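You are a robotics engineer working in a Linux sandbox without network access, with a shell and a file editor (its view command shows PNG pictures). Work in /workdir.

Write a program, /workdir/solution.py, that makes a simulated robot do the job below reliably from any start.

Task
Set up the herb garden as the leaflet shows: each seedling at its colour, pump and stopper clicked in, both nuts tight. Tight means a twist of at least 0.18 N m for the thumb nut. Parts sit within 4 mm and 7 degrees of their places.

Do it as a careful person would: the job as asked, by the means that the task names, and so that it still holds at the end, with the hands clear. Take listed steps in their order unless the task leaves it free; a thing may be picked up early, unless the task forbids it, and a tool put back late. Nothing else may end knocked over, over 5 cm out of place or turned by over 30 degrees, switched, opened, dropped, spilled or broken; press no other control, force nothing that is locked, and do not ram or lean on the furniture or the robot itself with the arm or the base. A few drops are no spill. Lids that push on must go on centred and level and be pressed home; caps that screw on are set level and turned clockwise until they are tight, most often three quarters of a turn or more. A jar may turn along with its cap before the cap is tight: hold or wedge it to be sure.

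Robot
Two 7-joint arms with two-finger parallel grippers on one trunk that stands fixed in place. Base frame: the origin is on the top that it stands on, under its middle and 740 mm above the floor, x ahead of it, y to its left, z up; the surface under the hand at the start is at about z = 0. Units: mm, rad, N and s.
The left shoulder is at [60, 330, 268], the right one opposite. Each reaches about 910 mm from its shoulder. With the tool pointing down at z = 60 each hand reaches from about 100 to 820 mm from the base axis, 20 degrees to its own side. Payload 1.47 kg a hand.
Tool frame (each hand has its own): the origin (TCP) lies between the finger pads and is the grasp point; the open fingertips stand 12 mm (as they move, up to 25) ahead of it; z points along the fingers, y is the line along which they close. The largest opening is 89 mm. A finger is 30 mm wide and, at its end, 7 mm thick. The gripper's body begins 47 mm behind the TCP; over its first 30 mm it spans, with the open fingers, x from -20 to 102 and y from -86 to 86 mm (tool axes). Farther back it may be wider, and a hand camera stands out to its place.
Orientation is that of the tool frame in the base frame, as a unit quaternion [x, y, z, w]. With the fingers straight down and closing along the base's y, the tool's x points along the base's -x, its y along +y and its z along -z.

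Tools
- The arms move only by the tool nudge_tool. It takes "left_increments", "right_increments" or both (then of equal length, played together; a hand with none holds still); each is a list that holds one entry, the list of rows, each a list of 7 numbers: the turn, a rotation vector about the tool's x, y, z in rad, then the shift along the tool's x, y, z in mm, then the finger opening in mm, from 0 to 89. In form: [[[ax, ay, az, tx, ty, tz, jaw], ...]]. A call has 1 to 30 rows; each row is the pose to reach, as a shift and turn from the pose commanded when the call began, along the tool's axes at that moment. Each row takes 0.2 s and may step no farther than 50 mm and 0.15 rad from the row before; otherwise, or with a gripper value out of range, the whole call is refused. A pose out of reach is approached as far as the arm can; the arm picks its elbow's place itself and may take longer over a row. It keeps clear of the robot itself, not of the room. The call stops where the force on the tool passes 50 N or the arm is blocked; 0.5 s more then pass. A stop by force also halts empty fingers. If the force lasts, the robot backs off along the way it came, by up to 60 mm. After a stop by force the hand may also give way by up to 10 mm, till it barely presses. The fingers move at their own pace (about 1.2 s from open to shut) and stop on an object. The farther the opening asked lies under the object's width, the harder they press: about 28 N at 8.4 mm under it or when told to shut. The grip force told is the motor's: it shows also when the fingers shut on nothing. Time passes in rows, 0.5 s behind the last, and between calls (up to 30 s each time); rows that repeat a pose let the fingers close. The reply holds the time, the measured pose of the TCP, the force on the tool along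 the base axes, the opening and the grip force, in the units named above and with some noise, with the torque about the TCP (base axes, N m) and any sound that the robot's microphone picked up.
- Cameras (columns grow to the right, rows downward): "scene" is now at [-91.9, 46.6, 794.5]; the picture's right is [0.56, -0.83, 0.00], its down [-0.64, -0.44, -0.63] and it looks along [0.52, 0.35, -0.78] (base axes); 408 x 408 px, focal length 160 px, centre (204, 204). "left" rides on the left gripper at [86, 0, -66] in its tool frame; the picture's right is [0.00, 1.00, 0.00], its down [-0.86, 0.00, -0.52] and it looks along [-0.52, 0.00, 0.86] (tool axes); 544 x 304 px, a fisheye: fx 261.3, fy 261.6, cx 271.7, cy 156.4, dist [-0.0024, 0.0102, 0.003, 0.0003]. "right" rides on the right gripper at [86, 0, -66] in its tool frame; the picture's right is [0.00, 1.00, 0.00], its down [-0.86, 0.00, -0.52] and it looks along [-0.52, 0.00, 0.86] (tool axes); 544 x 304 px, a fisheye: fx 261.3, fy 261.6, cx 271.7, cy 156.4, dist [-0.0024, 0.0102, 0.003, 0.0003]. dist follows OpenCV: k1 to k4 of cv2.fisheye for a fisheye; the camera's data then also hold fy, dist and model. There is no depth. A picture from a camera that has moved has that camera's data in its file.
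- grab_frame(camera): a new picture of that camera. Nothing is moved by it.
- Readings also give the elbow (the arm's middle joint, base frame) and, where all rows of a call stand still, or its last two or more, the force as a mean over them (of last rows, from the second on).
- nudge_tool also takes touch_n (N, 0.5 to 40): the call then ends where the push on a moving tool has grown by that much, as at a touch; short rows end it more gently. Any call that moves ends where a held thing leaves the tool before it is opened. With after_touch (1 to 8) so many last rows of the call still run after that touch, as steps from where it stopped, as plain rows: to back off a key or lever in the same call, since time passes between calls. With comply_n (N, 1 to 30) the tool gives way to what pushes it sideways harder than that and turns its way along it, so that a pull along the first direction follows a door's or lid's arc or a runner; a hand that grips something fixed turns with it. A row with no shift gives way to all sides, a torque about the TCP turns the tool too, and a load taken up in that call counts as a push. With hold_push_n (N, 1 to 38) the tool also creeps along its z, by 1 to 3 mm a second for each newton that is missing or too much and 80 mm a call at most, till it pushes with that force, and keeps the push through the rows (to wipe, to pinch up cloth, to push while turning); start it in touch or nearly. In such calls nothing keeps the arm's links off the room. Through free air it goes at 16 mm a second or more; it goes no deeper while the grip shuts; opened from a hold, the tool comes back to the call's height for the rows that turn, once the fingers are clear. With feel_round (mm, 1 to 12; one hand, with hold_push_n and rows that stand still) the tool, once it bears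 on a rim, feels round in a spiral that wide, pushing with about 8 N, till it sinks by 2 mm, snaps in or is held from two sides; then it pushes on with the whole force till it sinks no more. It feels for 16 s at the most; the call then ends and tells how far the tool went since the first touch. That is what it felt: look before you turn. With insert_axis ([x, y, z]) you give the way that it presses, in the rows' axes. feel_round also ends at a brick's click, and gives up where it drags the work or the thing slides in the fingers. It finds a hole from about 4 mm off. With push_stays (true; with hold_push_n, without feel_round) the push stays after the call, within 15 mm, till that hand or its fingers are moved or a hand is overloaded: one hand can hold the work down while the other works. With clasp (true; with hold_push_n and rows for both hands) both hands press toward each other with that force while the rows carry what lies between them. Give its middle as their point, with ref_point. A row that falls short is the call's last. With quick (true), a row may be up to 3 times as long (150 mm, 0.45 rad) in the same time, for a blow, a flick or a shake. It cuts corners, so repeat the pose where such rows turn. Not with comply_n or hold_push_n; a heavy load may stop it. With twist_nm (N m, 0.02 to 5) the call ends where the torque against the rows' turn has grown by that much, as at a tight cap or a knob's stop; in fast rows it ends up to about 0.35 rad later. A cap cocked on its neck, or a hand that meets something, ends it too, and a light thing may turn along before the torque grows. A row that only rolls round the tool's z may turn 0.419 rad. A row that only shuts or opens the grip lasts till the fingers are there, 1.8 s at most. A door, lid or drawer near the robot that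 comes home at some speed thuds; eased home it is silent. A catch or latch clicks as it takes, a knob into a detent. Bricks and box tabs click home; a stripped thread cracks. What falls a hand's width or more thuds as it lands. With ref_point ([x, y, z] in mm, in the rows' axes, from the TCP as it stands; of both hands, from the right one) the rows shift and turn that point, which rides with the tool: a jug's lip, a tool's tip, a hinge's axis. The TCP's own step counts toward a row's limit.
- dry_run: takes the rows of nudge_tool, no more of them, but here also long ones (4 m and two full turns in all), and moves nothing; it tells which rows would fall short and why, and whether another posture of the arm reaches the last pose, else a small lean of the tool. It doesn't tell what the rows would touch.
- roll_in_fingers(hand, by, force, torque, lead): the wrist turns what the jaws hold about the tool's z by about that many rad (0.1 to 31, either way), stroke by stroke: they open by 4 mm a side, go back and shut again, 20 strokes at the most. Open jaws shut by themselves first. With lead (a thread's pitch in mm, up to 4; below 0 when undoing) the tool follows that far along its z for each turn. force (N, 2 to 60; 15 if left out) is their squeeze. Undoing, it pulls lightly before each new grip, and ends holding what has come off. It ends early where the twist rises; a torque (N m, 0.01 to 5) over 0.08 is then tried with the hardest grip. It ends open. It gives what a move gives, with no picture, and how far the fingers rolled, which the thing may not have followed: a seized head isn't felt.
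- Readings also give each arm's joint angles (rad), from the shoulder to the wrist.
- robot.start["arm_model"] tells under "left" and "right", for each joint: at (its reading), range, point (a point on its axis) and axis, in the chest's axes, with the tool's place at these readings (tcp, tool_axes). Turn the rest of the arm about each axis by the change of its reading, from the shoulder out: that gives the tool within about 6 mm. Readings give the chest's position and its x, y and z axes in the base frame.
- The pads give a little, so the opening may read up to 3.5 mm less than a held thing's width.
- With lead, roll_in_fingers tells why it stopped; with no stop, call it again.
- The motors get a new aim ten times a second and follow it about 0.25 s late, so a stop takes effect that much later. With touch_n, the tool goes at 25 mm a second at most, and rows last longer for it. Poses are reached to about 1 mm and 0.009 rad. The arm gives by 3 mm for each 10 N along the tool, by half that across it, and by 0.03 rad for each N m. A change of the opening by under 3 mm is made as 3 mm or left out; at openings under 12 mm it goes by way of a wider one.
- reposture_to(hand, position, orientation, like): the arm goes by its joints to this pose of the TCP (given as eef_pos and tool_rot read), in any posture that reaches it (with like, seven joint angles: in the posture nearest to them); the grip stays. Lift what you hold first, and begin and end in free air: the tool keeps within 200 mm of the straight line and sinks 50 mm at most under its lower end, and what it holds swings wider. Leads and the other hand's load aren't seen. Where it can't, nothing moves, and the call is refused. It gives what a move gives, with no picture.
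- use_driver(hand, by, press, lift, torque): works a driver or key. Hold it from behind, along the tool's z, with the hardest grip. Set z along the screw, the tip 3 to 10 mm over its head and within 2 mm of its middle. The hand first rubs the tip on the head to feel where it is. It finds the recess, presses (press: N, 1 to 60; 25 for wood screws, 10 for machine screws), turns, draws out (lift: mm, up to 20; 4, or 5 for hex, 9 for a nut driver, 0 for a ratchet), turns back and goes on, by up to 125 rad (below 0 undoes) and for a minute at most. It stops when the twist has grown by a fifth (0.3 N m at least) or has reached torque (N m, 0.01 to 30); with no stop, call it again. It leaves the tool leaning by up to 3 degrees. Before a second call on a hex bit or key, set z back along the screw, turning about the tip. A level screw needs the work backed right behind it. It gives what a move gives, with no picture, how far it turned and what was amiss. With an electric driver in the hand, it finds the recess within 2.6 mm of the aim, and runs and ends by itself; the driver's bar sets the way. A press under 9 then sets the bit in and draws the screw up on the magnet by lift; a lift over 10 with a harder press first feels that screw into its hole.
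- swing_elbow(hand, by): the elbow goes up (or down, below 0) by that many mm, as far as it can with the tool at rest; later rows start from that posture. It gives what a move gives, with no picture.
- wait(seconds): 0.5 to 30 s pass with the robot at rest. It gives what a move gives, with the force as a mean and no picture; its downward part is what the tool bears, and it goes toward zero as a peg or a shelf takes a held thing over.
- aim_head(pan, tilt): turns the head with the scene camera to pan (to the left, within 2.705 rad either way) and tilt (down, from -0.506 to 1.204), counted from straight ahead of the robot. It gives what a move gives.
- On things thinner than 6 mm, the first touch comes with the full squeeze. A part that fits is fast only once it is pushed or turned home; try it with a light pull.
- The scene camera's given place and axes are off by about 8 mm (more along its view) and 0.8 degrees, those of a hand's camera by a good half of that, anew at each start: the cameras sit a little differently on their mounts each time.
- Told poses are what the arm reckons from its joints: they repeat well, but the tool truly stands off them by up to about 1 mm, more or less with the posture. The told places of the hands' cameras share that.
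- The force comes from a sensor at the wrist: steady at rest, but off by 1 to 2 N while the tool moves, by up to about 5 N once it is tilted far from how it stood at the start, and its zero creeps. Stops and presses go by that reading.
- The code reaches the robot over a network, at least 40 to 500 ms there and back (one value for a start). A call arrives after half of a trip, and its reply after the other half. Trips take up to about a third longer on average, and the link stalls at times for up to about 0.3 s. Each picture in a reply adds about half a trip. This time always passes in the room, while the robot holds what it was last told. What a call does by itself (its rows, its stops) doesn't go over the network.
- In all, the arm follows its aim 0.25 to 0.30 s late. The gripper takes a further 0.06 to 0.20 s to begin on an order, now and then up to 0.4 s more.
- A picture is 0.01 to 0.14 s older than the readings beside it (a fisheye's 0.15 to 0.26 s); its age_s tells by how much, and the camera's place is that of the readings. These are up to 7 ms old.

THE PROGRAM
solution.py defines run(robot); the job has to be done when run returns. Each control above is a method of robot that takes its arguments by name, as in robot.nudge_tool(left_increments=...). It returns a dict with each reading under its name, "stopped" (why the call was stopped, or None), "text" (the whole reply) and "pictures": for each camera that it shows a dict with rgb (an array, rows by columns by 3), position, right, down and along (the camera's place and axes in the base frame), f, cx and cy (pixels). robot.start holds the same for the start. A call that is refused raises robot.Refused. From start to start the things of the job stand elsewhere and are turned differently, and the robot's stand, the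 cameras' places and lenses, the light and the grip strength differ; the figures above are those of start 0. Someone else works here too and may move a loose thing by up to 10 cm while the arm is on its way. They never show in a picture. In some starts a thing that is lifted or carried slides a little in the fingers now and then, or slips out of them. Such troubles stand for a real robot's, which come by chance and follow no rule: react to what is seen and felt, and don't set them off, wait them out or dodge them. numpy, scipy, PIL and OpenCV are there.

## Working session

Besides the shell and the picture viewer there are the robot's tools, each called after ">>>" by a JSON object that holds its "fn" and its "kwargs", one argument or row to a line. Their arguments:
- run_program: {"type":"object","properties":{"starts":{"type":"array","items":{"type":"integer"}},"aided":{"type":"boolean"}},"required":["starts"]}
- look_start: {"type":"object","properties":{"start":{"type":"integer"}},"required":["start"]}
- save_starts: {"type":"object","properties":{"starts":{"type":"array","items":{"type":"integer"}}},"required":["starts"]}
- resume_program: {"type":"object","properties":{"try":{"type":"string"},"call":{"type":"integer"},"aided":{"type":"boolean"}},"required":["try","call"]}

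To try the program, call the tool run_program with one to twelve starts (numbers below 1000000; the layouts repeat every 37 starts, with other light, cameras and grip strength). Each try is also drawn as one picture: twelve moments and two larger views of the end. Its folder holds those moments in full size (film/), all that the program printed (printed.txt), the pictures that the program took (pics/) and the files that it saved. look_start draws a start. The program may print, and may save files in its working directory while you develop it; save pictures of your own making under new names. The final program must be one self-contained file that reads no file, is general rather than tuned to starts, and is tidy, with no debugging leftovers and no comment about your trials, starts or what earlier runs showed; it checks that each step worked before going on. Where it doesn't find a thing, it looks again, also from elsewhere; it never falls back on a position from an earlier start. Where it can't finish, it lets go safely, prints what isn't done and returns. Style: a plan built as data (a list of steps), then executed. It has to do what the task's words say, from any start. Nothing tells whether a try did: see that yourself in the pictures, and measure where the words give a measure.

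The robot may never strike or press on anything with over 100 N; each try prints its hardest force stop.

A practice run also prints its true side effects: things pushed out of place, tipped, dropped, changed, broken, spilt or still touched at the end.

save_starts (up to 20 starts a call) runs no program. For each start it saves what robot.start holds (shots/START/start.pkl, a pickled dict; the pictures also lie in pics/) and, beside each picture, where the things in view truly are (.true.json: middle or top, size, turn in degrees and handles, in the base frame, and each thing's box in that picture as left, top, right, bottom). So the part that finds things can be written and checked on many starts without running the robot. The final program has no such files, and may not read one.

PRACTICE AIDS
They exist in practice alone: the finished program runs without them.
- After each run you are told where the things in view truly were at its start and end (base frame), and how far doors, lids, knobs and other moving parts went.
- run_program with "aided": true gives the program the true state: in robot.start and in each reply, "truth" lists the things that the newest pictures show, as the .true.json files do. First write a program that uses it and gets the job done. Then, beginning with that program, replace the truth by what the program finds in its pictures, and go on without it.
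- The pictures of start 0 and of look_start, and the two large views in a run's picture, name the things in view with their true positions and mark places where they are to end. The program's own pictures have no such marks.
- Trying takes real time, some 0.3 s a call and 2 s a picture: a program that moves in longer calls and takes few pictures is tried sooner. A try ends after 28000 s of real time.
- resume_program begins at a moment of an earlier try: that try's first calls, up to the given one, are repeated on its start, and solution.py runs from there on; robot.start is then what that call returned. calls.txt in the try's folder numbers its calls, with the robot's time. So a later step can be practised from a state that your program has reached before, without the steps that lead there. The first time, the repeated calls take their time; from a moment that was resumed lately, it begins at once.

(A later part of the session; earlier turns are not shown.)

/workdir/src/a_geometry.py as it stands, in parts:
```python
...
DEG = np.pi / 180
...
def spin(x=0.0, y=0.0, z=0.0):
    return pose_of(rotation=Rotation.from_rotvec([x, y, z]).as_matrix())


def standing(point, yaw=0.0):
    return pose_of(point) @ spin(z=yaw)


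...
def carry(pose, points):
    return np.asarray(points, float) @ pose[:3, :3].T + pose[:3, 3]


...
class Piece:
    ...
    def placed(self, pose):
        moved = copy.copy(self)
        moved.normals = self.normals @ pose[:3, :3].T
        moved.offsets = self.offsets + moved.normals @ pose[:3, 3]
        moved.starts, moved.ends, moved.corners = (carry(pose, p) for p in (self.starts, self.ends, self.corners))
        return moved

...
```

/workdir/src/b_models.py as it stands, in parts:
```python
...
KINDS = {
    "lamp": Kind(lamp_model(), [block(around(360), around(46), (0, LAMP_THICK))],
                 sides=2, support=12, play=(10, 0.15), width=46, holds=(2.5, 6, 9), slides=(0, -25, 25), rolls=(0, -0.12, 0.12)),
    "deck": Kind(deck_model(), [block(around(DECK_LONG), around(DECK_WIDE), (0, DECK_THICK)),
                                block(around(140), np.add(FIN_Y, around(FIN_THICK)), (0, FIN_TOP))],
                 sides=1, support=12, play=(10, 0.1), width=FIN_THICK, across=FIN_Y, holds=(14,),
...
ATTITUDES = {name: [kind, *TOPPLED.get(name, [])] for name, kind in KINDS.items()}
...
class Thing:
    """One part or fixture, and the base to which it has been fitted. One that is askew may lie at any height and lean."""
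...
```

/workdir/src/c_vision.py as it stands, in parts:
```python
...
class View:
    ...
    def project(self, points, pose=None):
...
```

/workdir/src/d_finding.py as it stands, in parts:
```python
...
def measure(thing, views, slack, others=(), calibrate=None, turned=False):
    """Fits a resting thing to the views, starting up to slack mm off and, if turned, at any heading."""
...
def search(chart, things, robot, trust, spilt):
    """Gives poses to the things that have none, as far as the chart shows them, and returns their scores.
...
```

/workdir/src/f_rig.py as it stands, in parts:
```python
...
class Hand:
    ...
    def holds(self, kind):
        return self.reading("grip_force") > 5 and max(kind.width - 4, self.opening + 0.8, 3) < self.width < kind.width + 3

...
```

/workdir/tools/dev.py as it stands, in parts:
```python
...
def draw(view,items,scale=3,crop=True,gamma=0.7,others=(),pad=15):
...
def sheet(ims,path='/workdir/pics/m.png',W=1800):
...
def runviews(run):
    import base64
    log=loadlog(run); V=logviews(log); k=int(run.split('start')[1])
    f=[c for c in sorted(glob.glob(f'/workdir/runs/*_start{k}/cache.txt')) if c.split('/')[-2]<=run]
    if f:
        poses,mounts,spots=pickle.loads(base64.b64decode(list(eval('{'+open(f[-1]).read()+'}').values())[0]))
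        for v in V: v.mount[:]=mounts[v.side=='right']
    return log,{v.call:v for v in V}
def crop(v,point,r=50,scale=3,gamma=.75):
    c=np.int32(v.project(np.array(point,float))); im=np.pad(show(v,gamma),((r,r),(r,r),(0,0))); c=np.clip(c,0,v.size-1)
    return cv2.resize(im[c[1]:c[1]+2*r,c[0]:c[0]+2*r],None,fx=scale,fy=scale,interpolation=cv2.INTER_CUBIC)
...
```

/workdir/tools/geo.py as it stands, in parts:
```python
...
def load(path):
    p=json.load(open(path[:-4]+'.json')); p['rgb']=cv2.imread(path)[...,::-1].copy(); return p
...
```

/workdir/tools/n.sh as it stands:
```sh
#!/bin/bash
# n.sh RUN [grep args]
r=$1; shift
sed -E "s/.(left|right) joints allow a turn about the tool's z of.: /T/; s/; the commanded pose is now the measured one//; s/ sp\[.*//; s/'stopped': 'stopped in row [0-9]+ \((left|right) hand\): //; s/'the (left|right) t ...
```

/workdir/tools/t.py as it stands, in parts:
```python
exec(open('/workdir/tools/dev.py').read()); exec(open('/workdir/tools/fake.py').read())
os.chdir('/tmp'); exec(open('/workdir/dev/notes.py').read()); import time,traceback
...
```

>>> {"fn": "run_program", "kwargs": {
  "starts": [8,9,1,4,6,12],
  "aided": true
}}

```text
start 8: the program ran to its end; ended at 676 s after 343 calls; force stops 0; side effects: none; picture: runs/025_start8/film.png
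truly, at the start (base frame, mm): herb garden tank middle [251.0, 241.0, 35.0], turned -79.0 degrees; planting deck middle [341.0, 501.0, 26.0], turned -1.0 degrees; net basket middle [134.0, 12.0, 26.0], turned 104.0 degrees; basil seedling middle [352.0, -205.0, 47.0], turned -90.0 degrees; net basket middle [350.0, -82.0, 26.0], turned -74.0 degrees; thyme seedling middle [287.0, -121.0, 43.0], turned 84.0 degrees; net basket middle [437.0, -39.0, 26.0], turned 131.0 degrees; mint seedling middle [546.0, -239.0, 43.0], turned 105.0 degrees; net basket middle [167.0, -157.0, 26.0], turned 53.0 degrees; sage seedling middle [298.0, -205.0, 47.0], turned -90.0 degrees; lamp post middle [236.0, 653.0, 115.0], turned -115.0 degrees; lamp post middle [294.0, 626.0, 115.0], turned -115.0 degrees; grow lamp middle [412.0, 190.0, 22.0], turned -93.0 degrees; water pump middle [193.0, -79.0, 17.0], turned -24.0 degrees; thumb nut middle [341.0, 3.0, 10.0], turned -59.0 degrees; thumb nut middle [583.0, -114.0, 10.0], turned -25.0 degrees
truly, at the end (base frame, mm): herb garden tank middle [249.0, 242.0, 35.0], turned -79.0 degrees; planting deck middle [250.0, 241.0, 72.0], turned -79.0 degrees; net basket middle [256.0, 224.0, 52.0], turned 27.0 degrees; basil seedling middle [414.0, 45.0, 44.0], turned 172.0 degrees; net basket middle [244.0, 281.0, 52.0], turned -49.0 degrees; thyme seedling middle [287.0, -121.0, 43.0], turned 84.0 degrees; net basket middle [233.0, 338.0, 52.0], turned 172.0 degrees; mint seedling middle [546.0, -239.0, 43.0], turned 105.0 degrees; net basket middle [266.0, 167.0, 52.0], turned -52.0 degrees; sage seedling middle [298.0, -205.0, 47.0], turned -90.0 degrees; lamp post middle [236.0, 653.0, 115.0], turned -115.0 degrees; lamp post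 middle [294.0, 626.0, 115.0], turned -115.0 degrees; grow lamp middle [412.0, 190.0, 22.0], turned -93.0 degrees; thumb nut middle [341.0, 3.0, 10.0], turned -59.0 degrees; thumb nut middle [583.0, -114.0, 10.0], turned -25.0 degrees; filler stopper middle [273.0, 121.0, 70.0], turned 101.0 degrees
chaos basil [420. 113. 264.]
Trying again: the held thing left the tool
Stopped, as the basil was not found. Not done: basil, thyme, mint, sage, post, post, lamp, nut, nut.

start 9: the program ran to its end; ended at 2036 s after 923 calls; force stops 0; side effects: herb lamp is still touched; picture: runs/025_start9/film.png
truly, at the start (base frame, mm): herb garden tank middle [251.0, 400.0, 35.0], turned -87.0 degrees; planting deck middle [304.0, 677.0, 26.0], turned 174.0 degrees; net basket middle [412.0, -104.0, 26.0], turned -66.0 degrees; basil seedling middle [338.0, -43.0, 43.0], turned 8.0 degrees; net basket middle [-21.0, 132.0, 26.0], turned 162.0 degrees; thyme seedling middle [81.0, -82.0, 43.0], turned -110.0 degrees; net basket middle [96.0, 210.0, 26.0], turned 155.0 degrees; mint seedling middle [334.0, 88.0, 43.0], turned -116.0 degrees; net basket middle [462.0, 37.0, 26.0], turned -151.0 degrees; sage seedling middle [245.0, -72.0, 43.0], turned -16.0 degrees; lamp post middle [215.0, 820.0, 115.0], turned -64.0 degrees; lamp post middle [273.0, 849.0, 115.0], turned -64.0 degrees; grow lamp middle [368.0, 400.0, 22.0], turned -89.0 degrees; water pump middle [214.0, 125.0, 17.0], turned 27.0 degrees; thumb nut middle [336.0, 177.0, 10.0], turned -174.0 degrees; thumb nut middle [400.0, 153.0, 10.0], turned 84.0 degrees
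truly, at the end (base frame, mm): herb garden tank middle [268.0, 506.0, 67.0], turned -81.0 degrees; planting deck middle [240.0, 502.0, 90.0], turned -81.0 degrees; net basket middle [268.0, 430.0, 77.0], turned 147.0 degrees; basil seedling middle [223.0, 600.0, 90.0], turned 49.0 degrees; net basket middle [249.0, 543.0, 77.0], turned -33.0 degrees; thyme seedling middle [233.0, 540.0, 90.0], turned -30.0 degrees; net basket middle [259.0, 488.0, 78.0], turned -139.0 degrees; mint seedling middle [243.0, 485.0, 90.0], turned 89.0 degrees; net basket middle [240.0, 602.0, 77.0], turned -101.0 degrees; sage seedling middle [252.0, 428.0, 90.0], turned 118.0 degrees; lamp post middle [106.0, 601.0, 28.0], turned 109.0 degrees; lamp post middle [234.0, 333.0, 117.0], turned -171.0 degrees; grow lamp middle [90.0, 452.0, 109.0], turned -61.0 degrees; thumb nut middle [436.0, -42.0, 10.0], turned 96.0 degrees; thumb nut middle [-33.0, 585.0, 10.0], turned -83.0 degrees; filler stopper middle [261.0, 382.0, 88.0], turned -81.0 degrees
chaos pump [209.  83. 127.]
Trying again: the held thing left the tool
chaos basket [468. 289. 266.]
Trying again: the held thing left the tool
Trying again: the basil is not where it was
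Trying again: the mint is not where it was
Trying again: the mint needs another grasp
chaos nut [240. 559. 315.]
Trying again: the held thing left the tool
Trying again: the lamp is not where it was
Trying again: the nut has slipped out of the fingers
Trying again: the nut needs another grasp
Trying again: the lamp is not where it was
Trying again: the lamp cannot be made out
Trying again: the lamp is not where it was
Trying again: the lamp cannot be made out
Trying again: the lamp is not where it was
Trying again: the lamp cannot be made out
Trying again: the lamp is not where it was
Trying again: the lamp cannot be made out
Stopped, as the lamp cannot be made out. Not done: nut, nut.

start 1: the program ran to its end; ended at 732 s after 211 calls; force stops 0; side effects: none; picture: runs/025_start1/film.png
truly, at the start (base frame, mm): herb garden tank middle [135.0, 178.0, 35.0], turned 0.0 degrees; planting deck middle [417.0, 460.0, 26.0], turned 8.0 degrees; net basket middle [226.0, -413.0, 26.0], turned 170.0 degrees; basil seedling middle [302.0, -305.0, 47.0], turned -90.0 degrees; net basket middle [407.0, -410.0, 26.0], turned -52.0 degrees; thyme seedling middle [109.0, -223.0, 43.0], turned -21.0 degrees; net basket middle [256.0, -13.0, 26.0], turned 162.0 degrees; mint seedling middle [445.0, -287.0, 43.0], turned 8.0 degrees; net basket middle [400.0, -206.0, 26.0], turned -150.0 degrees; sage seedling middle [181.0, -236.0, 43.0], turned 160.0 degrees; lamp post middle [97.0, 562.0, 115.0], turned -121.0 degrees; lamp post middle [151.0, 529.0, 115.0], turned -121.0 degrees; grow lamp middle [397.0, 90.0, 22.0], turned -93.0 degrees; water pump middle [112.0, -158.0, 17.0], turned 37.0 degrees; thumb nut middle [331.0, -150.0, 10.0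], turned -102.0 degrees; thumb nut middle [400.0, -128.0, 10.0], turned -159.0 degrees
truly, at the end (base frame, mm): herb garden tank middle [135.0, 178.0, 35.0], turned 0.0 degrees; planting deck middle [417.0, 460.0, 26.0], turned 8.0 degrees; net basket middle [226.0, -413.0, 26.0], turned 170.0 degrees; basil seedling middle [302.0, -305.0, 47.0], turned -90.0 degrees; net basket middle [407.0, -410.0, 26.0], turned -52.0 degrees; thyme seedling middle [109.0, -223.0, 43.0], turned -21.0 degrees; net basket middle [254.0, -179.0, 26.0], turned 147.0 degrees; mint seedling middle [445.0, -287.0, 43.0], turned 8.0 degrees; net basket middle [400.0, -206.0, 26.0], turned -150.0 degrees; sage seedling middle [181.0, -236.0, 43.0], turned 160.0 degrees; lamp post middle [97.0, 562.0, 115.0], turned -121.0 degrees; grow lamp middle [397.0, 90.0, 22.0], turned -93.0 degrees; water pump middle [146.0, -35.0, 17.0], turned 128.0 degrees; thumb nut middle [331.0, -150.0, 10.0], turned -102.0 degrees; thumb nut middle [400.0, -128.0, 10.0], turned -159.0 degrees; filler stopper middle [174.0, -61.0, 13.0], turned -96.0 degrees
chaos pump [104. -68. 110.]
Trying again: the held thing left the tool
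Trying again: the pump is not where it was
Trying again: the pump is not where it was
Trying again: the pump is not where it was
Trying again: the pump is not where it was
Trying again: the pump is not where it was
Trying again: the pump is not where it was
Trying again: the pump is not where it was
Trying again: the pump is not where it was
Trying again: the pump is not where it was
Trying again: the pump is not where it was
Trying again: the pump is not where it was
Stopped, as the pump is not where it was. Not done: pump, deck, stopper, basket, basket, basket, basket, basil, thyme, mint, sage, post, post, lamp, nut, nut.

start 4: the program ran to its end; ended at 1039 s after 400 calls; force stops 0; side effects: none; picture: runs/025_start4/film.png
truly, at the start (base frame, mm): herb garden tank middle [202.0, 543.0, 35.0], turned 13.0 degrees; planting deck middle [463.0, 775.0, 26.0], turned 0.0 degrees; net basket middle [612.0, 151.0, 26.0], turned 2.0 degrees; basil seedling middle [524.0, 101.0, 43.0], turned -52.0 degrees; net basket middle [330.0, 174.0, 26.0], turned 142.0 degrees; thyme seedling middle [142.0, 82.0, 43.0], turned -152.0 degrees; net basket middle [356.0, 319.0, 26.0], turned 135.0 degrees; mint seedling middle [412.0, 45.0, 47.0], turned -90.0 degrees; net basket middle [536.0, 173.0, 26.0], turned 47.0 degrees; sage seedling middle [304.0, 46.0, 47.0], turned -90.0 degrees; lamp post middle [265.0, 892.0, 115.0], turned -95.0 degrees; lamp post middle [328.0, 886.0, 115.0], turned -95.0 degrees; grow lamp middle [444.0, 444.0, 22.0], turned -96.0 degrees; water pump middle [243.0, 137.0, 17.0], turned -4.0 degrees; thumb nut middle [396.0, 194.0, 10.0], turned -9.0 degrees; thumb nut middle [461.0, 169.0, 10.0], turned 173.0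 degrees
truly, at the end (base frame, mm): herb garden tank middle [202.0, 543.0, 35.0], turned 13.0 degrees; planting deck middle [463.0, 775.0, 26.0], turned 0.0 degrees; net basket middle [612.0, 151.0, 26.0], turned 2.0 degrees; basil seedling middle [524.0, 101.0, 43.0], turned -52.0 degrees; net basket middle [330.0, 174.0, 26.0], turned 142.0 degrees; thyme seedling middle [123.0, 87.0, 43.0], turned 111.0 degrees; net basket middle [356.0, 319.0, 26.0], turned 135.0 degrees; mint seedling middle [412.0, 45.0, 47.0], turned -90.0 degrees; net basket middle [536.0, 173.0, 26.0], turned 47.0 degrees; sage seedling middle [304.0, 46.0, 47.0], turned -90.0 degrees; lamp post middle [265.0, 892.0, 115.0], turned -95.0 degrees; lamp post middle [328.0, 886.0, 115.0], turned -95.0 degrees; grow lamp middle [444.0, 444.0, 22.0], turned -96.0 degrees; water pump middle [24.0, 81.0, 17.0], turned -92.0 degrees; thumb nut middle [396.0, 194.0, 10.0], turned -9.0 degrees; thumb nut middle [461.0, 169.0, 10.0], turned 173.0 degrees
chaos pump [211.  41. 160.]
Trying again: the held thing left the tool
Trying again: the pump is not where it was
Trying again: the pump is not where it was
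Trying again: the pump is not where it was
Trying again: the pump is not where it was
Trying again: the pump is not where it was
Trying again: the pump is not where it was
Trying again: the pump is not where it was
Trying again: the pump is not where it was
Trying again: the pump is not where it was
Trying again: the pump is not where it was
Trying again: the pump is not where it was
Stopped, as the pump is not where it was. Not done: pump, deck, stopper, basket, basket, basket, basket, basil, thyme, mint, sage, post, post, lamp, nut, nut.

start 6: the program ran to its end; ended at 878 s after 456 calls; force stops 0; side effects: none; picture: runs/025_start6/film.png
truly, at the start (base frame, mm): herb garden tank middle [272.0, -234.0, 35.0], turned -53.0 degrees; planting deck middle [216.0, 80.0, 26.0], turned 46.0 degrees; net basket middle [469.0, -474.0, 26.0], turned 144.0 degrees; basil seedling middle [776.0, -487.0, 43.0], turned -115.0 degrees; net basket middle [486.0, -577.0, 26.0], turned -95.0 degrees; thyme seedling middle [636.0, -503.0, 47.0], turned -45.0 degrees; net basket middle [670.0, -574.0, 26.0], turned -162.0 degrees; mint seedling middle [847.0, -376.0, 43.0], turned -109.0 degrees; net basket middle [576.0, -352.0, 26.0], turned -71.0 degrees; sage seedling middle [674.0, -465.0, 47.0], turned -45.0 degrees; lamp post middle [138.0, 146.0, 115.0], turned -49.0 degrees; lamp post middle [186.0, 188.0, 115.0], turned -49.0 degrees; grow lamp middle [486.0, -71.0, 22.0], turned -47.0 degrees; water pump middle [519.0, -387.0, 17.0], turned 130.0 degrees; thumb nut middle [636.0, -289.0, 10.0], turned -104.0 degrees; thumb nut middle [673.0, -230.0, 10.0], turned 63.0 degrees
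truly, at the end (base frame, mm): herb garden tank middle [269.0, -240.0, 35.0], turned -54.0 degrees; planting deck middle [271.0, -240.0, 72.0], turned -54.0 degrees; net basket middle [469.0, -474.0, 26.0], turned 144.0 degrees; basil seedling middle [776.0, -487.0, 43.0], turned -115.0 degrees; net basket middle [486.0, -577.0, 26.0], turned -95.0 degrees; thyme seedling middle [636.0, -503.0, 47.0], turned -45.0 degrees; net basket middle [670.0, -574.0, 26.0], turned -162.0 degrees; mint seedling middle [847.0, -376.0, 43.0], turned -109.0 degrees; net basket middle [353.0, -104.0, 26.0], turned -52.0 degrees; sage seedling middle [674.0, -465.0, 47.0], turned -45.0 degrees; lamp post middle [138.0, 146.0, 115.0], turned -49.0 degrees; lamp post middle [186.0, 188.0, 115.0], turned -49.0 degrees; grow lamp middle [486.0, -71.0, 22.0], turned -47.0 degrees; water pump middle [340.0, -337.0, 27.0], turned 25.0 degrees; thumb nut middle [636.0, -289.0, 10.0], turned -104.0 degrees; thumb nut middle [673.0, -230.0, 10.0], turned 63.0 degrees
chaos stopper [ 534. -340.  195.]
Trying again: the held thing left the tool
Trying again: the stopper needs another grasp
Trying again: the right hand met something at [ 461. -308.   43.]
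Trying again: the stopper is not where it was
Trying again: the stopper is not where it was
Trying again: the stopper is not where it was
Trying again: the stopper does not click in
Trying again: the stopper does not click in
Trying again: the stopper is not where it was
Trying again: the stopper needs another grasp
Trying again: the stopper does not click in
Trying again: the stopper does not click in
Stopped, as the stopper does not click in. Not done: stopper, basket, basket, basket, basket, basil, thyme, mint, sage, post, post, lamp, nut, nut.

start 12: the program ran to its end; ended at 1768 s after 834 calls; force stops 0; side effects: none; picture: runs/025_start12/film.png
truly, at the start (base frame, mm): herb garden tank middle [323.0, 248.0, 35.0], turned -95.0 degrees; planting deck middle [328.0, 541.0, 26.0], turned 174.0 degrees; net basket middle [335.0, -62.0, 26.0], turned 178.0 degrees; basil seedling middle [352.0, -155.0, 47.0], turned -90.0 degrees; net basket middle [259.0, -276.0, 26.0], turned -63.0 degrees; thyme seedling middle [244.0, -155.0, 47.0], turned -90.0 degrees; net basket middle [93.0, -111.0, 26.0], turned -170.0 degrees; mint seedling middle [500.0, -118.0, 43.0], turned -149.0 degrees; net basket middle [518.0, -256.0, 26.0], turned 133.0 degrees; sage seedling middle [194.0, -89.0, 43.0], turned -7.0 degrees; lamp post middle [249.0, 681.0, 115.0], turned -85.0 degrees; lamp post middle [313.0, 687.0, 115.0], turned -85.0 degrees; grow lamp middle [445.0, 207.0, 22.0], turned -90.0 degrees; water pump middle [227.0, -19.0, 23.0], turned -81.0 degrees; thumb nut middle [426.0, -24.0, 10.0], turned 171.0 degrees; thumb nut middle [573.0, -90.0, 10.0], turned -75.0 degrees
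truly, at the end (base frame, mm): herb garden tank middle [319.0, 249.0, 35.0], turned -95.0 degrees; planting deck middle [320.0, 250.0, 72.0], turned -95.0 degrees; net basket middle [330.0, 347.0, 52.0], turned -111.0 degrees; basil seedling middle [330.0, 346.0, 72.0], turned -15.0 degrees; net basket middle [316.0, 174.0, 52.0], turned -24.0 degrees; thyme seedling middle [325.0, 291.0, 72.0], turned -21.0 degrees; net basket middle [326.0, 290.0, 52.0], turned -132.0 degrees; mint seedling middle [322.0, 232.0, 72.0], turned -140.0 degrees; net basket middle [321.0, 232.0, 52.0], turned -48.0 degrees; sage seedling middle [316.0, 174.0, 72.0], turned 17.0 degrees; lamp post middle [334.0, 413.0, 115.0], turned -6.0 degrees; lamp post middle [306.0, 86.0, 115.0], turned -97.0 degrees; grow lamp middle [320.0, 250.0, 204.0], turned 85.0 degrees; thumb nut middle [334.0, 413.0, 219.0], turned 129.0 degrees; thumb nut middle [306.0, 86.0, 219.0], turned 18.0 degrees; filler stopper middle [310.0, 128.0, 70.0], turned -95.0 degrees
chaos basil [332. 347. 202.]
Trying again: the held thing left the tool
chaos post [335. 412. 279.]
Trying again: the held thing left the tool
Trying again: the post does not go in
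Trying again: the post does not go in
chaos nut [541. 232. 331.]
Trying again: the held thing left the tool
```

```bash
cd /workdir; tools/n.sh 025_start9 | sed -n '/CHAOS nut/,$p' | cut -c1-170 | head -48
```

```text
 704  1571 CHAOS nut [239.5 558.8 314.7]
 704  1571 TROUBLE the held thing left the tool
 711  1581 locate nut q0.63 n178 [-0.8 0.6 5.3][-1.0 2.9 -0.0] at [240.4 559.4 215.3] T[-0.2 1.1 0.2]t0
 711  1581 pick nut left c0.2 pitch 0 at [240.4 559.4 215.3]
 715  1587 locate nut q0.80 n93 [-2.3 -0.7 6.2][2.4 -2.2 0.1] at [241.3 561.2 221.7] T[-1.1 -1.3 -6.2]t0
 717  1592 locate nut q0.70 n127 [-1.2 -0.8 -0.5][-0.8 0.7 -0.0] at [241.5 562.7 221.2] T[-1.3 -2.6 -5.7]t0
 720  1600 gripped left p[241.4 563.0 248.8] F[-0.2 -0.5 0.4] M[0.06 -0.01 0.01] w27.9 g27.8 off[0.5 0.6 -0.8] 
 724  1606 load nut q0.41 n55 [-1.3 0.2 0.0][0.0 -0.1 -0.0] T[3.4 0.1 -4.9]t2
 724  1606 load nut q0.37 n63 [1.5 0.5 -2.6][0.0 -0.7 -0.0] T[3.4 0.1 -4.9]t2
 724  1606 locate lamp q0.19 n250 [-3.8 -0.2 0.0][0.0 0.0 -0.4] at [248.7 399.2 196.0] T[-2.7 -4.2 34.0]t11
 724  1606 TROUBLE the lamp is not where it was
 728  1614 TROUBLE the nut has slipped out of the fingers
 742  1639 locate nut q0.67 n172 [-0.2 0.0 0.0] at [-32.8 584.2 0.0] T[-0.2 0.8 0.5]t180
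 742  1639 pick nut left c2.4 pitch 0 at [-32.8 584.2 0.0]
 746  1648 locate nut q0.66 n91 [0.6 -0.3 0.0] at [-32.2 583.9 0.0] T[-0.8 1.1 0.5]t180
 748  1653 locate nut q0.50 n125 [0.2 0.6 0.0] at [-32.0 584.5 0.0] T[-1.0 0.5 0.5]t180
 748  1653 TROUBLE the nut needs another grasp
 748  1653 pick nut right c0.4 pitch 10 at [335.5 176.4 0.0]
 761  1708 locate nut q0.71 n92 [0.3 -0.2 0.0] at [335.8 176.2 0.0] T[0.2 0.8 0.5]t0
 763  1713 locate nut q0.74 n128 [0.8 0.6 0.0] at [336.6 176.8 0.0] T[-0.6 0.2 0.5]t0
 766  1721 gripped right p[337.8 178.8 30.9] F[0.2 -0.8 0.4] M[0.18 0.01 -0.01] w27.6 g23.6 off[0.0 0.0 0.3] 
 771  1728 load nut q0.57 n110 [-0.7 0.8 -0.1][0.0 -0.1 -0.0] T[-0.5 0.5 0.7]t0
 771  1728 load nut q0.52 n113 [3.3 0.5 -2.5][0.0 -1.7 -0.0] T[-0.5 0.5 0.7]t0
 775  1738 lowered right p[438.2 -41.4 30.9] F[0.3 -0.7 0.5] M[0.14 0.03 0.00] w27.6 g23.3 off[0.2 0.5 -3.0] 
 778  1744 pick nut left c0.3 pitch 0 at [436.0 -43.1 0.0]
 789  1766 locate nut q0.80 n91 [-0.3 0.1 0.0] at [435.7 -43.0 0.0] T[0.3 1.0 0.5]t0
 791  1771 locate nut q0.73 n126 [0.2 -0.1 0.0] at [435.9 -43.1 0.0] T[0.1 1.1 0.5]t0
 794  1779 gripped left p[435.7 -43.2 29.0] F[0.2 -0.1 0.4] M[0.02 0.04 0.02] w27.2 g24.5 off[-0.2 -0.1 0.6] 
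 800  1789 load nut q0.64 n102 [-1.4 -0.4 0.0][-0.0 0.5 0.0] T[-1.0 0.3 0.3]t0
 800  1789 load nut q0.65 n103 [-1.5 -0.5 -0.1][-0.0 1.2 -0.0] T[-1.0 0.3 0.3]t0
 800  1789 locate lamp q0.13 n250 [6.6 1.9 0.0][0.0 0.0 3.7] at [251.4 388.9 196.0] T[-18.4 -55.9 -84.0]t49
 800  1789 TROUBLE the lamp is not where it was
 804  1798 load nut q0.66 n102 [-1.0 -0.0 0.0][-0.0 0.5 0.0] T[-0.4 0.1 -0.2]t0
 804  1798 load nut q0.69 n105 [0.8 0.3 -1.6][-0.0 0.2 0.0] T[-0.4 0.1 -0.2]t0
 808  1807 lowered left p[436.2 -43.1 29.3] F[-0.1 -0.1 0.6] M[0.04 0.02 0.01] w27.2 g24.9 off[0.2 0.1 -2.7] 
 819  1826 locate lamp q0.13 n620 [-14.5 -9.0 0.0][0.0 0.0 4.1] at [239.3 409.4 196.0] T[-6.3 -76.4 -85.0]t50
 819  1826 TROUBLE the lamp cannot be made out
 819  1826 pick nut left c0.3 pitch 0 at [436.0 -43.1 0.0]
 824  1836 locate nut q0.82 n91 [-0.1 0.2 0.0] at [435.9 -42.8 0.0] T[0.1 0.8 0.5]t0
 826  1840 locate nut q0.69 n127 [0.5 -0.1 0.0] at [436.5 -42.9 0.0] T[-0.5 0.9 0.5]t0
 829  1848 gripped left p[436.7 -42.2 28.4] F[0.0 -0.4 0.1] M[0.05 0.01 0.01] w27.6 g24.5 off[0.2 0.7 0.0] 
 835  1860 load nut q0.52 n60 [-0.2 0.3 -0.0][0.0 0.1 -0.0] T[-1.3 -0.1 0.2]t0
 835  1860 load nut q0.54 n62 [-0.9 0.4 -0.0][0.0 1.8 -0.0] T[-1.3 -0.1 0.2]t0
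 835  1860 locate lamp q0.04 n250 [-4.0 -0.4 0.0][0.0 0.0 -0.2] at [248.4 399.4 196.0] T[-15.4 -66.4 -86.0]t50
 835  1860 TROUBLE the lamp is not where it was
 839  1869 load nut q0.57 n112 [-0.9 0.6 -0.0][-0.0 -0.1 0.0] T[-1.0 -0.3 0.3]t0
 839  1869 load nut q0.61 n109 [-0.1 0.4 -0.5][-0.0 -0.8 0.0] T[-1.0 -0.3 0.3]t0
 843  1878 lowered left p[436.3 -43.4 28.6] F[0.2 -0.2 0.5] M[0.01 0.04 0.01] w27.6 g24.8 off[-0.3 -0.7 -2.8] 
```

```bash
cd /workdir; tools/n.sh 025_start1 | sed -n '/CHAOS/,$p' | cut -c1-150 | head -22; echo; tools/n.sh 025_start4 | sed -n '/CHAOS/,$p' | cut -c1-150 | head -12; echo; tools/n.sh 025_start8 | tail -5
```

```text
  19    70 CHAOS pump [104.5 -67.5 109.9]
  19    70 TROUBLE the held thing left the tool
  42   107 locate pump q0.83 n176 [0.0 -1.7 0.2][-1.1 0.0 -0.0] at [163.5 -21.6 16.8] T[0.7 0.7 0.2]t90
  42   107 pick basket left c0.3 pitch 10 at [255.1 -12.4 0.0]
  52   155 locate basket q0.96 n95 [0.1 -0.2 0.0] at [255.2 -12.7 0.0] T[0.8 -0.3 0.5]t0
  52   155 locate stopper q0.75 n46 [-0.4 -0.0 0.0][0.0 0.0 4.4] at [173.6 -59.5 0.0]
  52   155 locate pump q0.82 n73 [0.0 1.6 -1.0][0.5 0.0 0.0] at [163.3 -19.7 16.8] T[0.7 -1.0 0.2]t90
  54   160 locate basket q0.92 n140 [0.1 0.0 0.0] at [255.3 -12.7 0.0] T[0.7 -0.3 0.5]t0
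  57   167 gripped left p[256.2 -14.2 66.4] F[0.0 -0.3 0.2] M[0.02 0.01 0.00] w48.0 g18.6 off[-0.1 0.3 -0.4] 
  62   174 load basket q0.86 n133 [-0.6 0.2 -0.1][-0.0 0.3 -0.0] T[-0.4 -0.6 0.7]t0
  62   174 load basket q0.91 n136 [1.3 0.0 -1.1][0.0 -0.7 0.0] T[-0.4 -0.6 0.7]t0
  66   183 lowered left p[254.0 -180.2 66.1] F[0.3 -0.1 0.3] M[0.04 0.04 0.01] w48.0 g18.3 off[-0.5 -0.6 -3.3] 
  69   188 TROUBLE the pump is not where it was
  87   249 locate pump q0.81 n176 [0.0 -1.5 0.5][0.3 0.0 0.0] at [163.3 -21.5 16.8] T[0.8 0.8 0.2]t90
  87   249 TROUBLE the pump is not where it was
  99   296 locate pump q0.80 n176 [0.0 -1.1 0.8][-0.2 0.0 -0.0] at [163.3 -21.9 16.8] T[0.9 0.8 0.2]t90
  99   296 TROUBLE the pump is not where it was
 111   342 locate pump q0.79 n177 [0.0 -0.9 0.6] at [163.4 -21.5 16.8] T[0.7 0.6 0.2]t90
 111   342 TROUBLE the pump is not where it was
 135   412 locate pump q0.80 n176 [0.0 -1.1 -0.4][0.8 0.0 0.0] at [163.5 -21.4 16.8] T[0.5 0.8 0.2]t90
 135   412 TROUBLE the pump is not where it was
 147   460 locate pump q0.85 n176 [0.0 -0.7 -0.2][0.1 0.0 0.0] at [163.3 -21.1 16.8] T[0.7 0.4 0.2]t90

  17    40 CHAOS pump [210.6  40.6 159.7]
  17    40 TROUBLE the held thing left the tool
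  38    76 TROUBLE the pump is not where it was
  60   142 TROUBLE the pump is not where it was
  90   224 TROUBLE the pump is not where it was
 113   292 TROUBLE the pump is not where it was
 143   372 TROUBLE the pump is not where it was
 166   440 TROUBLE the pump is not where it was
 196   522 TROUBLE the pump is not where it was
 226   604 TROUBLE the pump is not where it was
 299   777 pick pump left c1.7 pitch 110 at [8.9 1091.6 16.8]
 304   808 locate pump q0.22 n87 [-0.0 16.4 57.6][163.8 0.0 0.0] at [39.5 1143.1 16.8] T[-3.6 -1042.4 0.2]t90

 251   479 locate thyme q0.78 n85 [0.8 0.6 -0.2] at [286.9 -121.3 -0.2] T[0.1 0.3 0.2]t0
 253   484 locate basil q0.59 n149 [-0.9 0.5 -0.4] at [351.2 -204.9 3.1] T[0.8 -0.1 0.9]t0
 256   492 gripped left p[354.8 -207.0 82.4] F[-0.6 0.3 -0.4] M[-0.03 0.01 0.01] w32.3 g18.2 off[-0.2 0.1 0.0] 
 260   501 CHAOS basil [420.5 113.  264.2]
 260   501 TROUBLE the held thing left the tool
```

```bash
cd /workdir; tools/n.sh 025_start6 | sed -n '/CHAOS/,$p' | grep -v -E "locate (basket|lamp|nut|mint|sage|thyme|basil|deck)| press " | cut -c1-165 | head -50; cat > /tmp/a.py <<'E'
exec(open('/workdir/tools/dev.py').read())
log,V=runviews('025_start4'); ims=[]
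for c in sorted(V):
    v=V[c]; p=v.project(np.array([24,81,17.]))
    if 17<c<120 and v.holds(p) and len(ims)<10: im=crop(v,(24,81,17),45,2); cv2.putText(im,str(c),(2,12),0,.45,(0,255,255)); ims.append(im)
log,V=runviews('025_start8')
for c in sorted(V):
    v=V[c]; p=v.project(np.array([414,45,44.]))
    if 260<c and v.holds(p) and len(ims)<13: im=crop(v,(414,45,44),45,2); ims.append(im)
sheet(ims,W=1300)
E
python3 /tmp/a.py
```

```text
 116   221 CHAOS stopper [ 533.6 -340.1  195. ]
 116   221 TROUBLE the held thing left the tool
 129   237 locate stopper q0.59 n68 [-4.7 -8.0 6.0][-68.7 0.0 -53.6] at [553.9 -387.5 4.8]
 129   237 pick stopper right c5.0 pitch 12 at [553.9 -387.5 4.8]
 134   251 locate stopper q0.60 n33 [-1.4 6.9 1.7][39.2 -0.0 30.6] at [547.5 -390.8 4.8]
 134   251 TROUBLE the stopper needs another grasp
 134   251 pick basket right c0.3 pitch 10 at [587.5 -357.7 0.0]
 143   299 gripped right p[589.4 -358.0 66.5] F[0.2 -0.4 -0.9] M[0.06 0.05 0.00] w47.5 g18.0 off[-0.5 0.0 -0.3] 
 148   306 load basket q0.73 n139 [0.2 0.0 -0.0][0.0 -0.4 -0.0] T[-1.1 -1.1 0.1]t0
 148   306 load basket q0.93 n141 [1.5 0.1 -1.6][0.0 -0.6 -0.0] T[-1.1 -1.1 0.1]t0
 152   313 lowered right p[441.1 -240.1 66.6] F[0.1 -0.6 -0.3] M[0.08 0.03 0.02] w47.5 g18.0 off[0.5 -0.3 -2.9] 
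 155   318 pick stopper right c3.6 pitch 22 at [547.5 -390.8 4.8]
 159   337 locate stopper q0.62 n34 [-2.2 -5.5 2.8][-35.3 0.0 -27.6] at [553.4 -387.9 4.8]
 162   342 locate stopper q0.50 n46 [0.3 0.8 -0.4][1.2 0.0 0.9] at [552.4 -387.7 4.8]
 165   349 gripped right p[556.4 -402.2 30.7] F[1.0 1.5 -3.3] M[0.07 0.21 0.15] w25.1 g23.1 off[-0.2 -0.1 0.0] 
 170   357 load stopper q0.06 n40 [-0.3 -0.0 0.1]
 170   357 load stopper q0.23 n35 [-5.4 -0.3 -4.6][-0.0 11.7 0.0]
 174   364 lowered right p[471.5 -308.5 31.1] F[1.0 0.5 -1.9] M[-0.04 0.34 0.06] w25.1 g22.9 off[0.6 0.3 0.3] 
 176   368 pick stopper right c1.0 pitch 10 at [459.8 -308.8 0.0]
 179   370 locate stopper q0.56 n53 [-1.4 0.4 -0.0][0.0 0.0 74.9] at [458.4 -308.3 -0.0]
 182   375 locate stopper q0.48 n69 [-1.9 -1.0 0.0][0.0 0.0 -29.5] at [458.8 -310.4 -0.0]
 187   384 TROUBLE the right hand met something at [ 461. -308.   43.]
 187   384 pick stopper right c4.1 pitch 10 at [458.8 -310.4 -0.0]
 192   392 locate stopper q0.62 n45 [-11.5 -1.0 0.0][0.0 0.0 124.1] at [451.5 -319.3 0.0]
 195   397 locate stopper q0.34 n70 [1.4 0.3 0.0][0.0 0.0 -15.7] at [450.1 -319.3 0.0]
 198   403 gripped right p[452.1 -320.2 41.2] F[0.4 -0.3 -0.4] M[-0.06 0.08 0.03] w22.4 g28.1 off[-0.1 0.2 0.5] 
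 200   407 TROUBLE the stopper is not where it was
 213   425 locate stopper q0.58 n100 [0.8 -0.7 -0.0][0.0 0.0 23.0] at [449.9 -321.0 -0.0]
 213   425 pick stopper right c2.0 pitch 20 at [449.9 -321.0 -0.0]
 217   435 locate stopper q0.59 n41 [-0.5 -0.4 0.0][0.0 0.0 112.1] at [450.4 -321.4 0.0]
 220   440 locate stopper q0.35 n72 [-0.0 -1.4 0.0][0.0 0.0 19.9] at [449.6 -320.3 0.0]
 225   448 gripped right p[452.8 -317.8 44.1] F[1.4 0.8 5.3] M[0.05 0.00 0.02] w12.5 g28.4 off[1.8 0.5 3.4] 
 227   452 TROUBLE the stopper is not where it was
 240   468 locate stopper q0.51 n102 [-8.4 -1.2 3.0][-33.6 44.3 -68.9] at [460.3 -327.5 0.0]
 240   468 pick stopper right c1.2 pitch 10 at [460.3 -327.5 0.0]
 245   480 locate stopper q0.68 n45 [0.2 -0.0 -0.0][0.0 -0.0 111.4] at [460.2 -327.3 0.0]
 248   485 locate stopper q0.35 n70 [-0.4 -1.1 0.0][0.0 -0.0 21.7] at [459.4 -326.5 0.0]
 253   493 gripped right p[462.1 -323.3 43.7] F[0.3 -0.3 5.8] M[0.04 -0.07 0.03] w12.9 g27.4 off[2.4 0.8 3.0] 
 255   497 TROUBLE the stopper is not where it was
 268   514 locate stopper q0.51 n74 [-5.0 -9.6 6.4][-68.4 0.0 -53.4] at [464.4 -321.3 4.8]
 268   514 pick stopper right c4.8 pitch 12 at [464.4 -321.3 4.8]
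 272   524 locate stopper q0.60 n48 [-1.9 8.1 2.4][45.3 0.0 35.4] at [459.6 -328.5 4.8]
 275   528 locate stopper q0.54 n61 [1.0 -2.0 -1.2][-14.2 -0.0 -11.1] at [457.9 -326.6 4.8]
 280   537 gripped right p[483.7 -332.6 30.2] F[3.0 1.4 -4.4] M[-0.01 0.74 0.22] w25.1 g23.0 off[-0.2 0.9 -0.2] 
 285   546 load stopper q0.35 n27 [-1.0 0.0 0.2][-0.0 0.1 0.0]
 285   546 load stopper q0.45 n35 [-8.7 -0.2 8.7][-0.0 13.2 0.0]
 287   549 load stopper q0.27 n27 [-1.8 0.0 0.4][-0.0 0.1 0.0]
 287   549 load stopper q0.28 n35 [-11.1 -0.2 1.0][-0.0 25.5 0.0]
 292   557 lowered right p[347.7 -341.2 100.4] F[0.6 0.5 -1.0] M[-0.03 0.08 0.04] w24.7 g27.7 off[-0.4 -0.7 6.9] 
 293   574 felt right p[352.6 -342.8 94.5] F[0.0 4.2 5.0] M[0.12 0.14 0.04] w25.8 g27.4 off {T[5.76, -0.524], went: [4.6, -1.8, -6.0]}
```

View /workdir/pics/m.png

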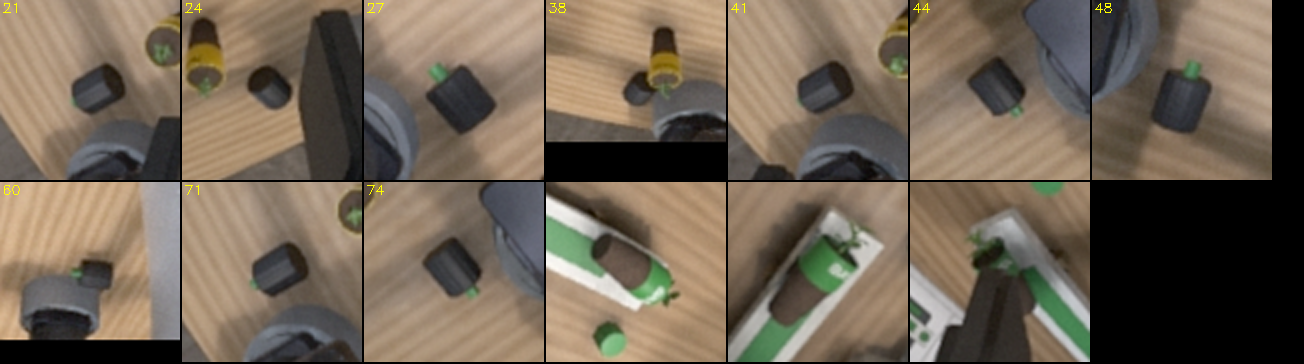

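```bash
cd /workdir; cat > tools/slips.py <<'E'
import pickle,glob,sys
for f in sorted(glob.glob('/workdir/runs/*/log.pkl')):
    run=f.split('/')[-2]
    if run<(sys.argv[1:] or ['017'])[0] or run[:3] in('023',): continue
    log=pickle.load(open(f,'rb')); st={}
    for i,(n,kw,r) in enumerate(log):
        s=r.get('stopped') or ''
        if 'left the' in s or 'slid' in s:
            side='left' if 'left_increments' in kw or kw.get('hand')=='left' else 'right'
            j=i
            while j>0 and (log[j][2].get(side+'_grip_force') is None or j==i or log[j][2][side+'_grip_force']>5): j-=1
            print(run,i,n,r['time_s'],'gripped at',j+1,log[j+1][2]['time_s'],st.get(side+'_eef_pos'),'->',r.get(side+'_eef_pos'),st.get(side+'_gripper_width'),r.get(side+'_gripper_width'),r.get('heard'))
        st.update(r)
E
python3 tools/slips.py; tools/n.sh 018_start6 | grep -E "^ (21[5-9]|2[2-4][0-9]) " | cut -c1-150 | head -20; grep -h "^ *[0-9]* *[0-9]* load" runs/02[1245]*/notes.txt | awk '{k=$1 FS $4; if(k==p) next; p=k; print}' | grep -oP "load \w+|T\[.*" | paste - - | python3 -c "
import sys,re
for l in sys.stdin:
    m=re.search(r'load (\w+)\s+T\[(.*)\]t(\d+)',l)
    if m:
        v=[float(x) for x in m[2].split()]
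        if m[1] not in('pump','nut','stopper') and max(map(abs,v))>3.5: print(m[1],v,m[3],end='; ')
"
```

```text
017_start6 41 nudge_tool 73.1 gripped at 40 70.8 [189.8, 192.8, 192.8] -> [189.3, 193.3, 283.5] 16.0 6.5 None
018_start6 225 reposture_to 433.4 gripped at 217 419.1 [326.3, -599.2, 339.6] -> [297.9, -635.0, 365.4] 8.0 0.0 thud
018_start6 248 reposture_to 472.8 gripped at 240 457.1 [324.8, -603.2, 336.0] -> [289.6, -643.9, 364.3] 8.0 0.0 thud, thud
022_start4 106 nudge_tool 237.0 gripped at 105 234.9 [223.7, 138.7, 29.0] -> [224.3, 138.4, 100.0] 33.4 23.9 None
 217   419 gripped right p[696.4 -340.8 38.9] F[-0.2 0.0 0.2] M[0.00 -0.05 0.02] w8.0 g27.6 off[-0.2 0.3 0.5] 
 223   430 load stopper q0.71 n19 [-1.0 -0.0 0.0][-0.0 0.1 -0.0]
 223   430 load stopper q0.73 n19 [-1.1 0.3 -0.6][-0.0 2.0 0.0]
 223   430 locate deck q0.19 n315 [1.4 6.2 0.0][0.0 0.0 -3.5] at [275.0 -231.8 60.0] T[-2.0 1.8 3.0]t35
 223   430 TROUBLE the deck is not where it was
 225   433 TROUBLE stopped (right hand): the held thing left the tool
 231   442 pick stopper right c1.2 pitch 10 at [318.3 -618.4 0.0]
 235   447 locate stopper q0.80 n42 [0.2 0.0 0.0][0.0 0.0 3.6] at [318.2 -618.5 0.0]
 237   451 locate stopper q0.77 n60 [0.6 0.0 0.0][0.0 0.0 4.3] at [317.6 -618.6 0.0]
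 240   457 gripped right p[320.1 -618.4 41.0] F[0.6 0.0 -0.6] M[0.01 0.07 0.02] w8.0 g27.7 off[0.1 -0.3 0.3] 
 246   469 load stopper q0.65 n11 [0.0 -0.1 -0.0]
 246   469 load stopper q0.73 n11 [2.4 0.2 -1.1][-0.0 -6.4 -0.0]
 246   469 locate deck q0.19 n397 [7.5 4.7 0.0][0.0 0.0 1.0] at [277.4 -237.6 60.0] T[-4.4 7.6 3.0]t35
 246   469 TROUBLE the deck is not where it was
 248   473 TROUBLE stopped (right hand): the held thing left the tool
```

```bash
cd /workdir; cat > /tmp/a.py <<'E'
exec(open('/workdir/tools/dev.py').read())
log,V=runviews('025_start6'); ims=[]
M=KINDS['stopper'].model
for hi,p in ((129,(553,-395)),(213,(450,-321)),(240,(458,-326)),(268,(460,-327))):
    vs=[V[c] for c in sorted(V) if c<=hi][-2:]; res=[]
    for tilt,rolls in ((0,[0]),(52,(0,45,90,135)),(102,[0]),(113,(45,135)),(124,[90])):
        for roll in rolls:
            K=replace(KINDS['stopper'],tilt=tilt,hull=[p.placed(spin(z=roll*DEG)) for p in M],model=[p.placed(spin(z=roll*DEG)) for p in M]); ATTITUDES['stopper']=[K]
            f=measure(Thing('stopper',standing((*p,0))@K.rest),vs,10,turned=True); res.append((f.quality,tilt,roll,K,f))
    print(hi,[(round(r[0],2),r[1],r[2]) for r in res]); r=max(res,key=lambda r:r[0])
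    for v in vs: ims+=[crop(v,carry(r[4].pose,(0,0,13)),26,4),draw(v,[(r[3].model,r[4].pose)],4,pad=10)]
sheet(ims,W=1700)
E
python3 /tmp/a.py
```

```text
129 [(np.float64(0.51), 0, 0), (np.float64(0.59), 52, 0), (np.float64(0.52), 52, 45), (np.float64(0.58), 52, 90), (np.float64(0.56), 52, 135), (np.float64(0.43), 102, 0), (np.float64(0.48), 113, 45), (np.float64(0.46), 113, 135), (np.float64(0.48), 124, 90)]
213 [(np.float64(0.58), 0, 0), (np.float64(0.45), 52, 0), (np.float64(0.52), 52, 45), (np.float64(0.46), 52, 90), (np.float64(0.5), 52, 135), (np.float64(0.41), 102, 0), (np.float64(0.45), 113, 45), (np.float64(0.43), 113, 135), (np.float64(0.58), 124, 90)]
240 [(np.float64(0.51), 0, 0), (np.float64(0.45), 52, 0), (np.float64(0.46), 52, 45), (np.float64(0.44), 52, 90), (np.float64(0.46), 52, 135), (np.float64(0.43), 102, 0), (np.float64(0.43), 113, 45), (np.float64(0.4), 113, 135), (np.float64(0.57), 124, 90)]
268 [(np.float64(0.48), 0, 0), (np.float64(0.46), 52, 0), (np.float64(0.48), 52, 45), (np.float64(0.45), 52, 90), (np.float64(0.43), 52, 135), (np.float64(0.46), 102, 0), (np.float64(0.4), 113, 45), (np.float64(0.43), 113, 135), (np.float64(0.59), 124, 90)]
```

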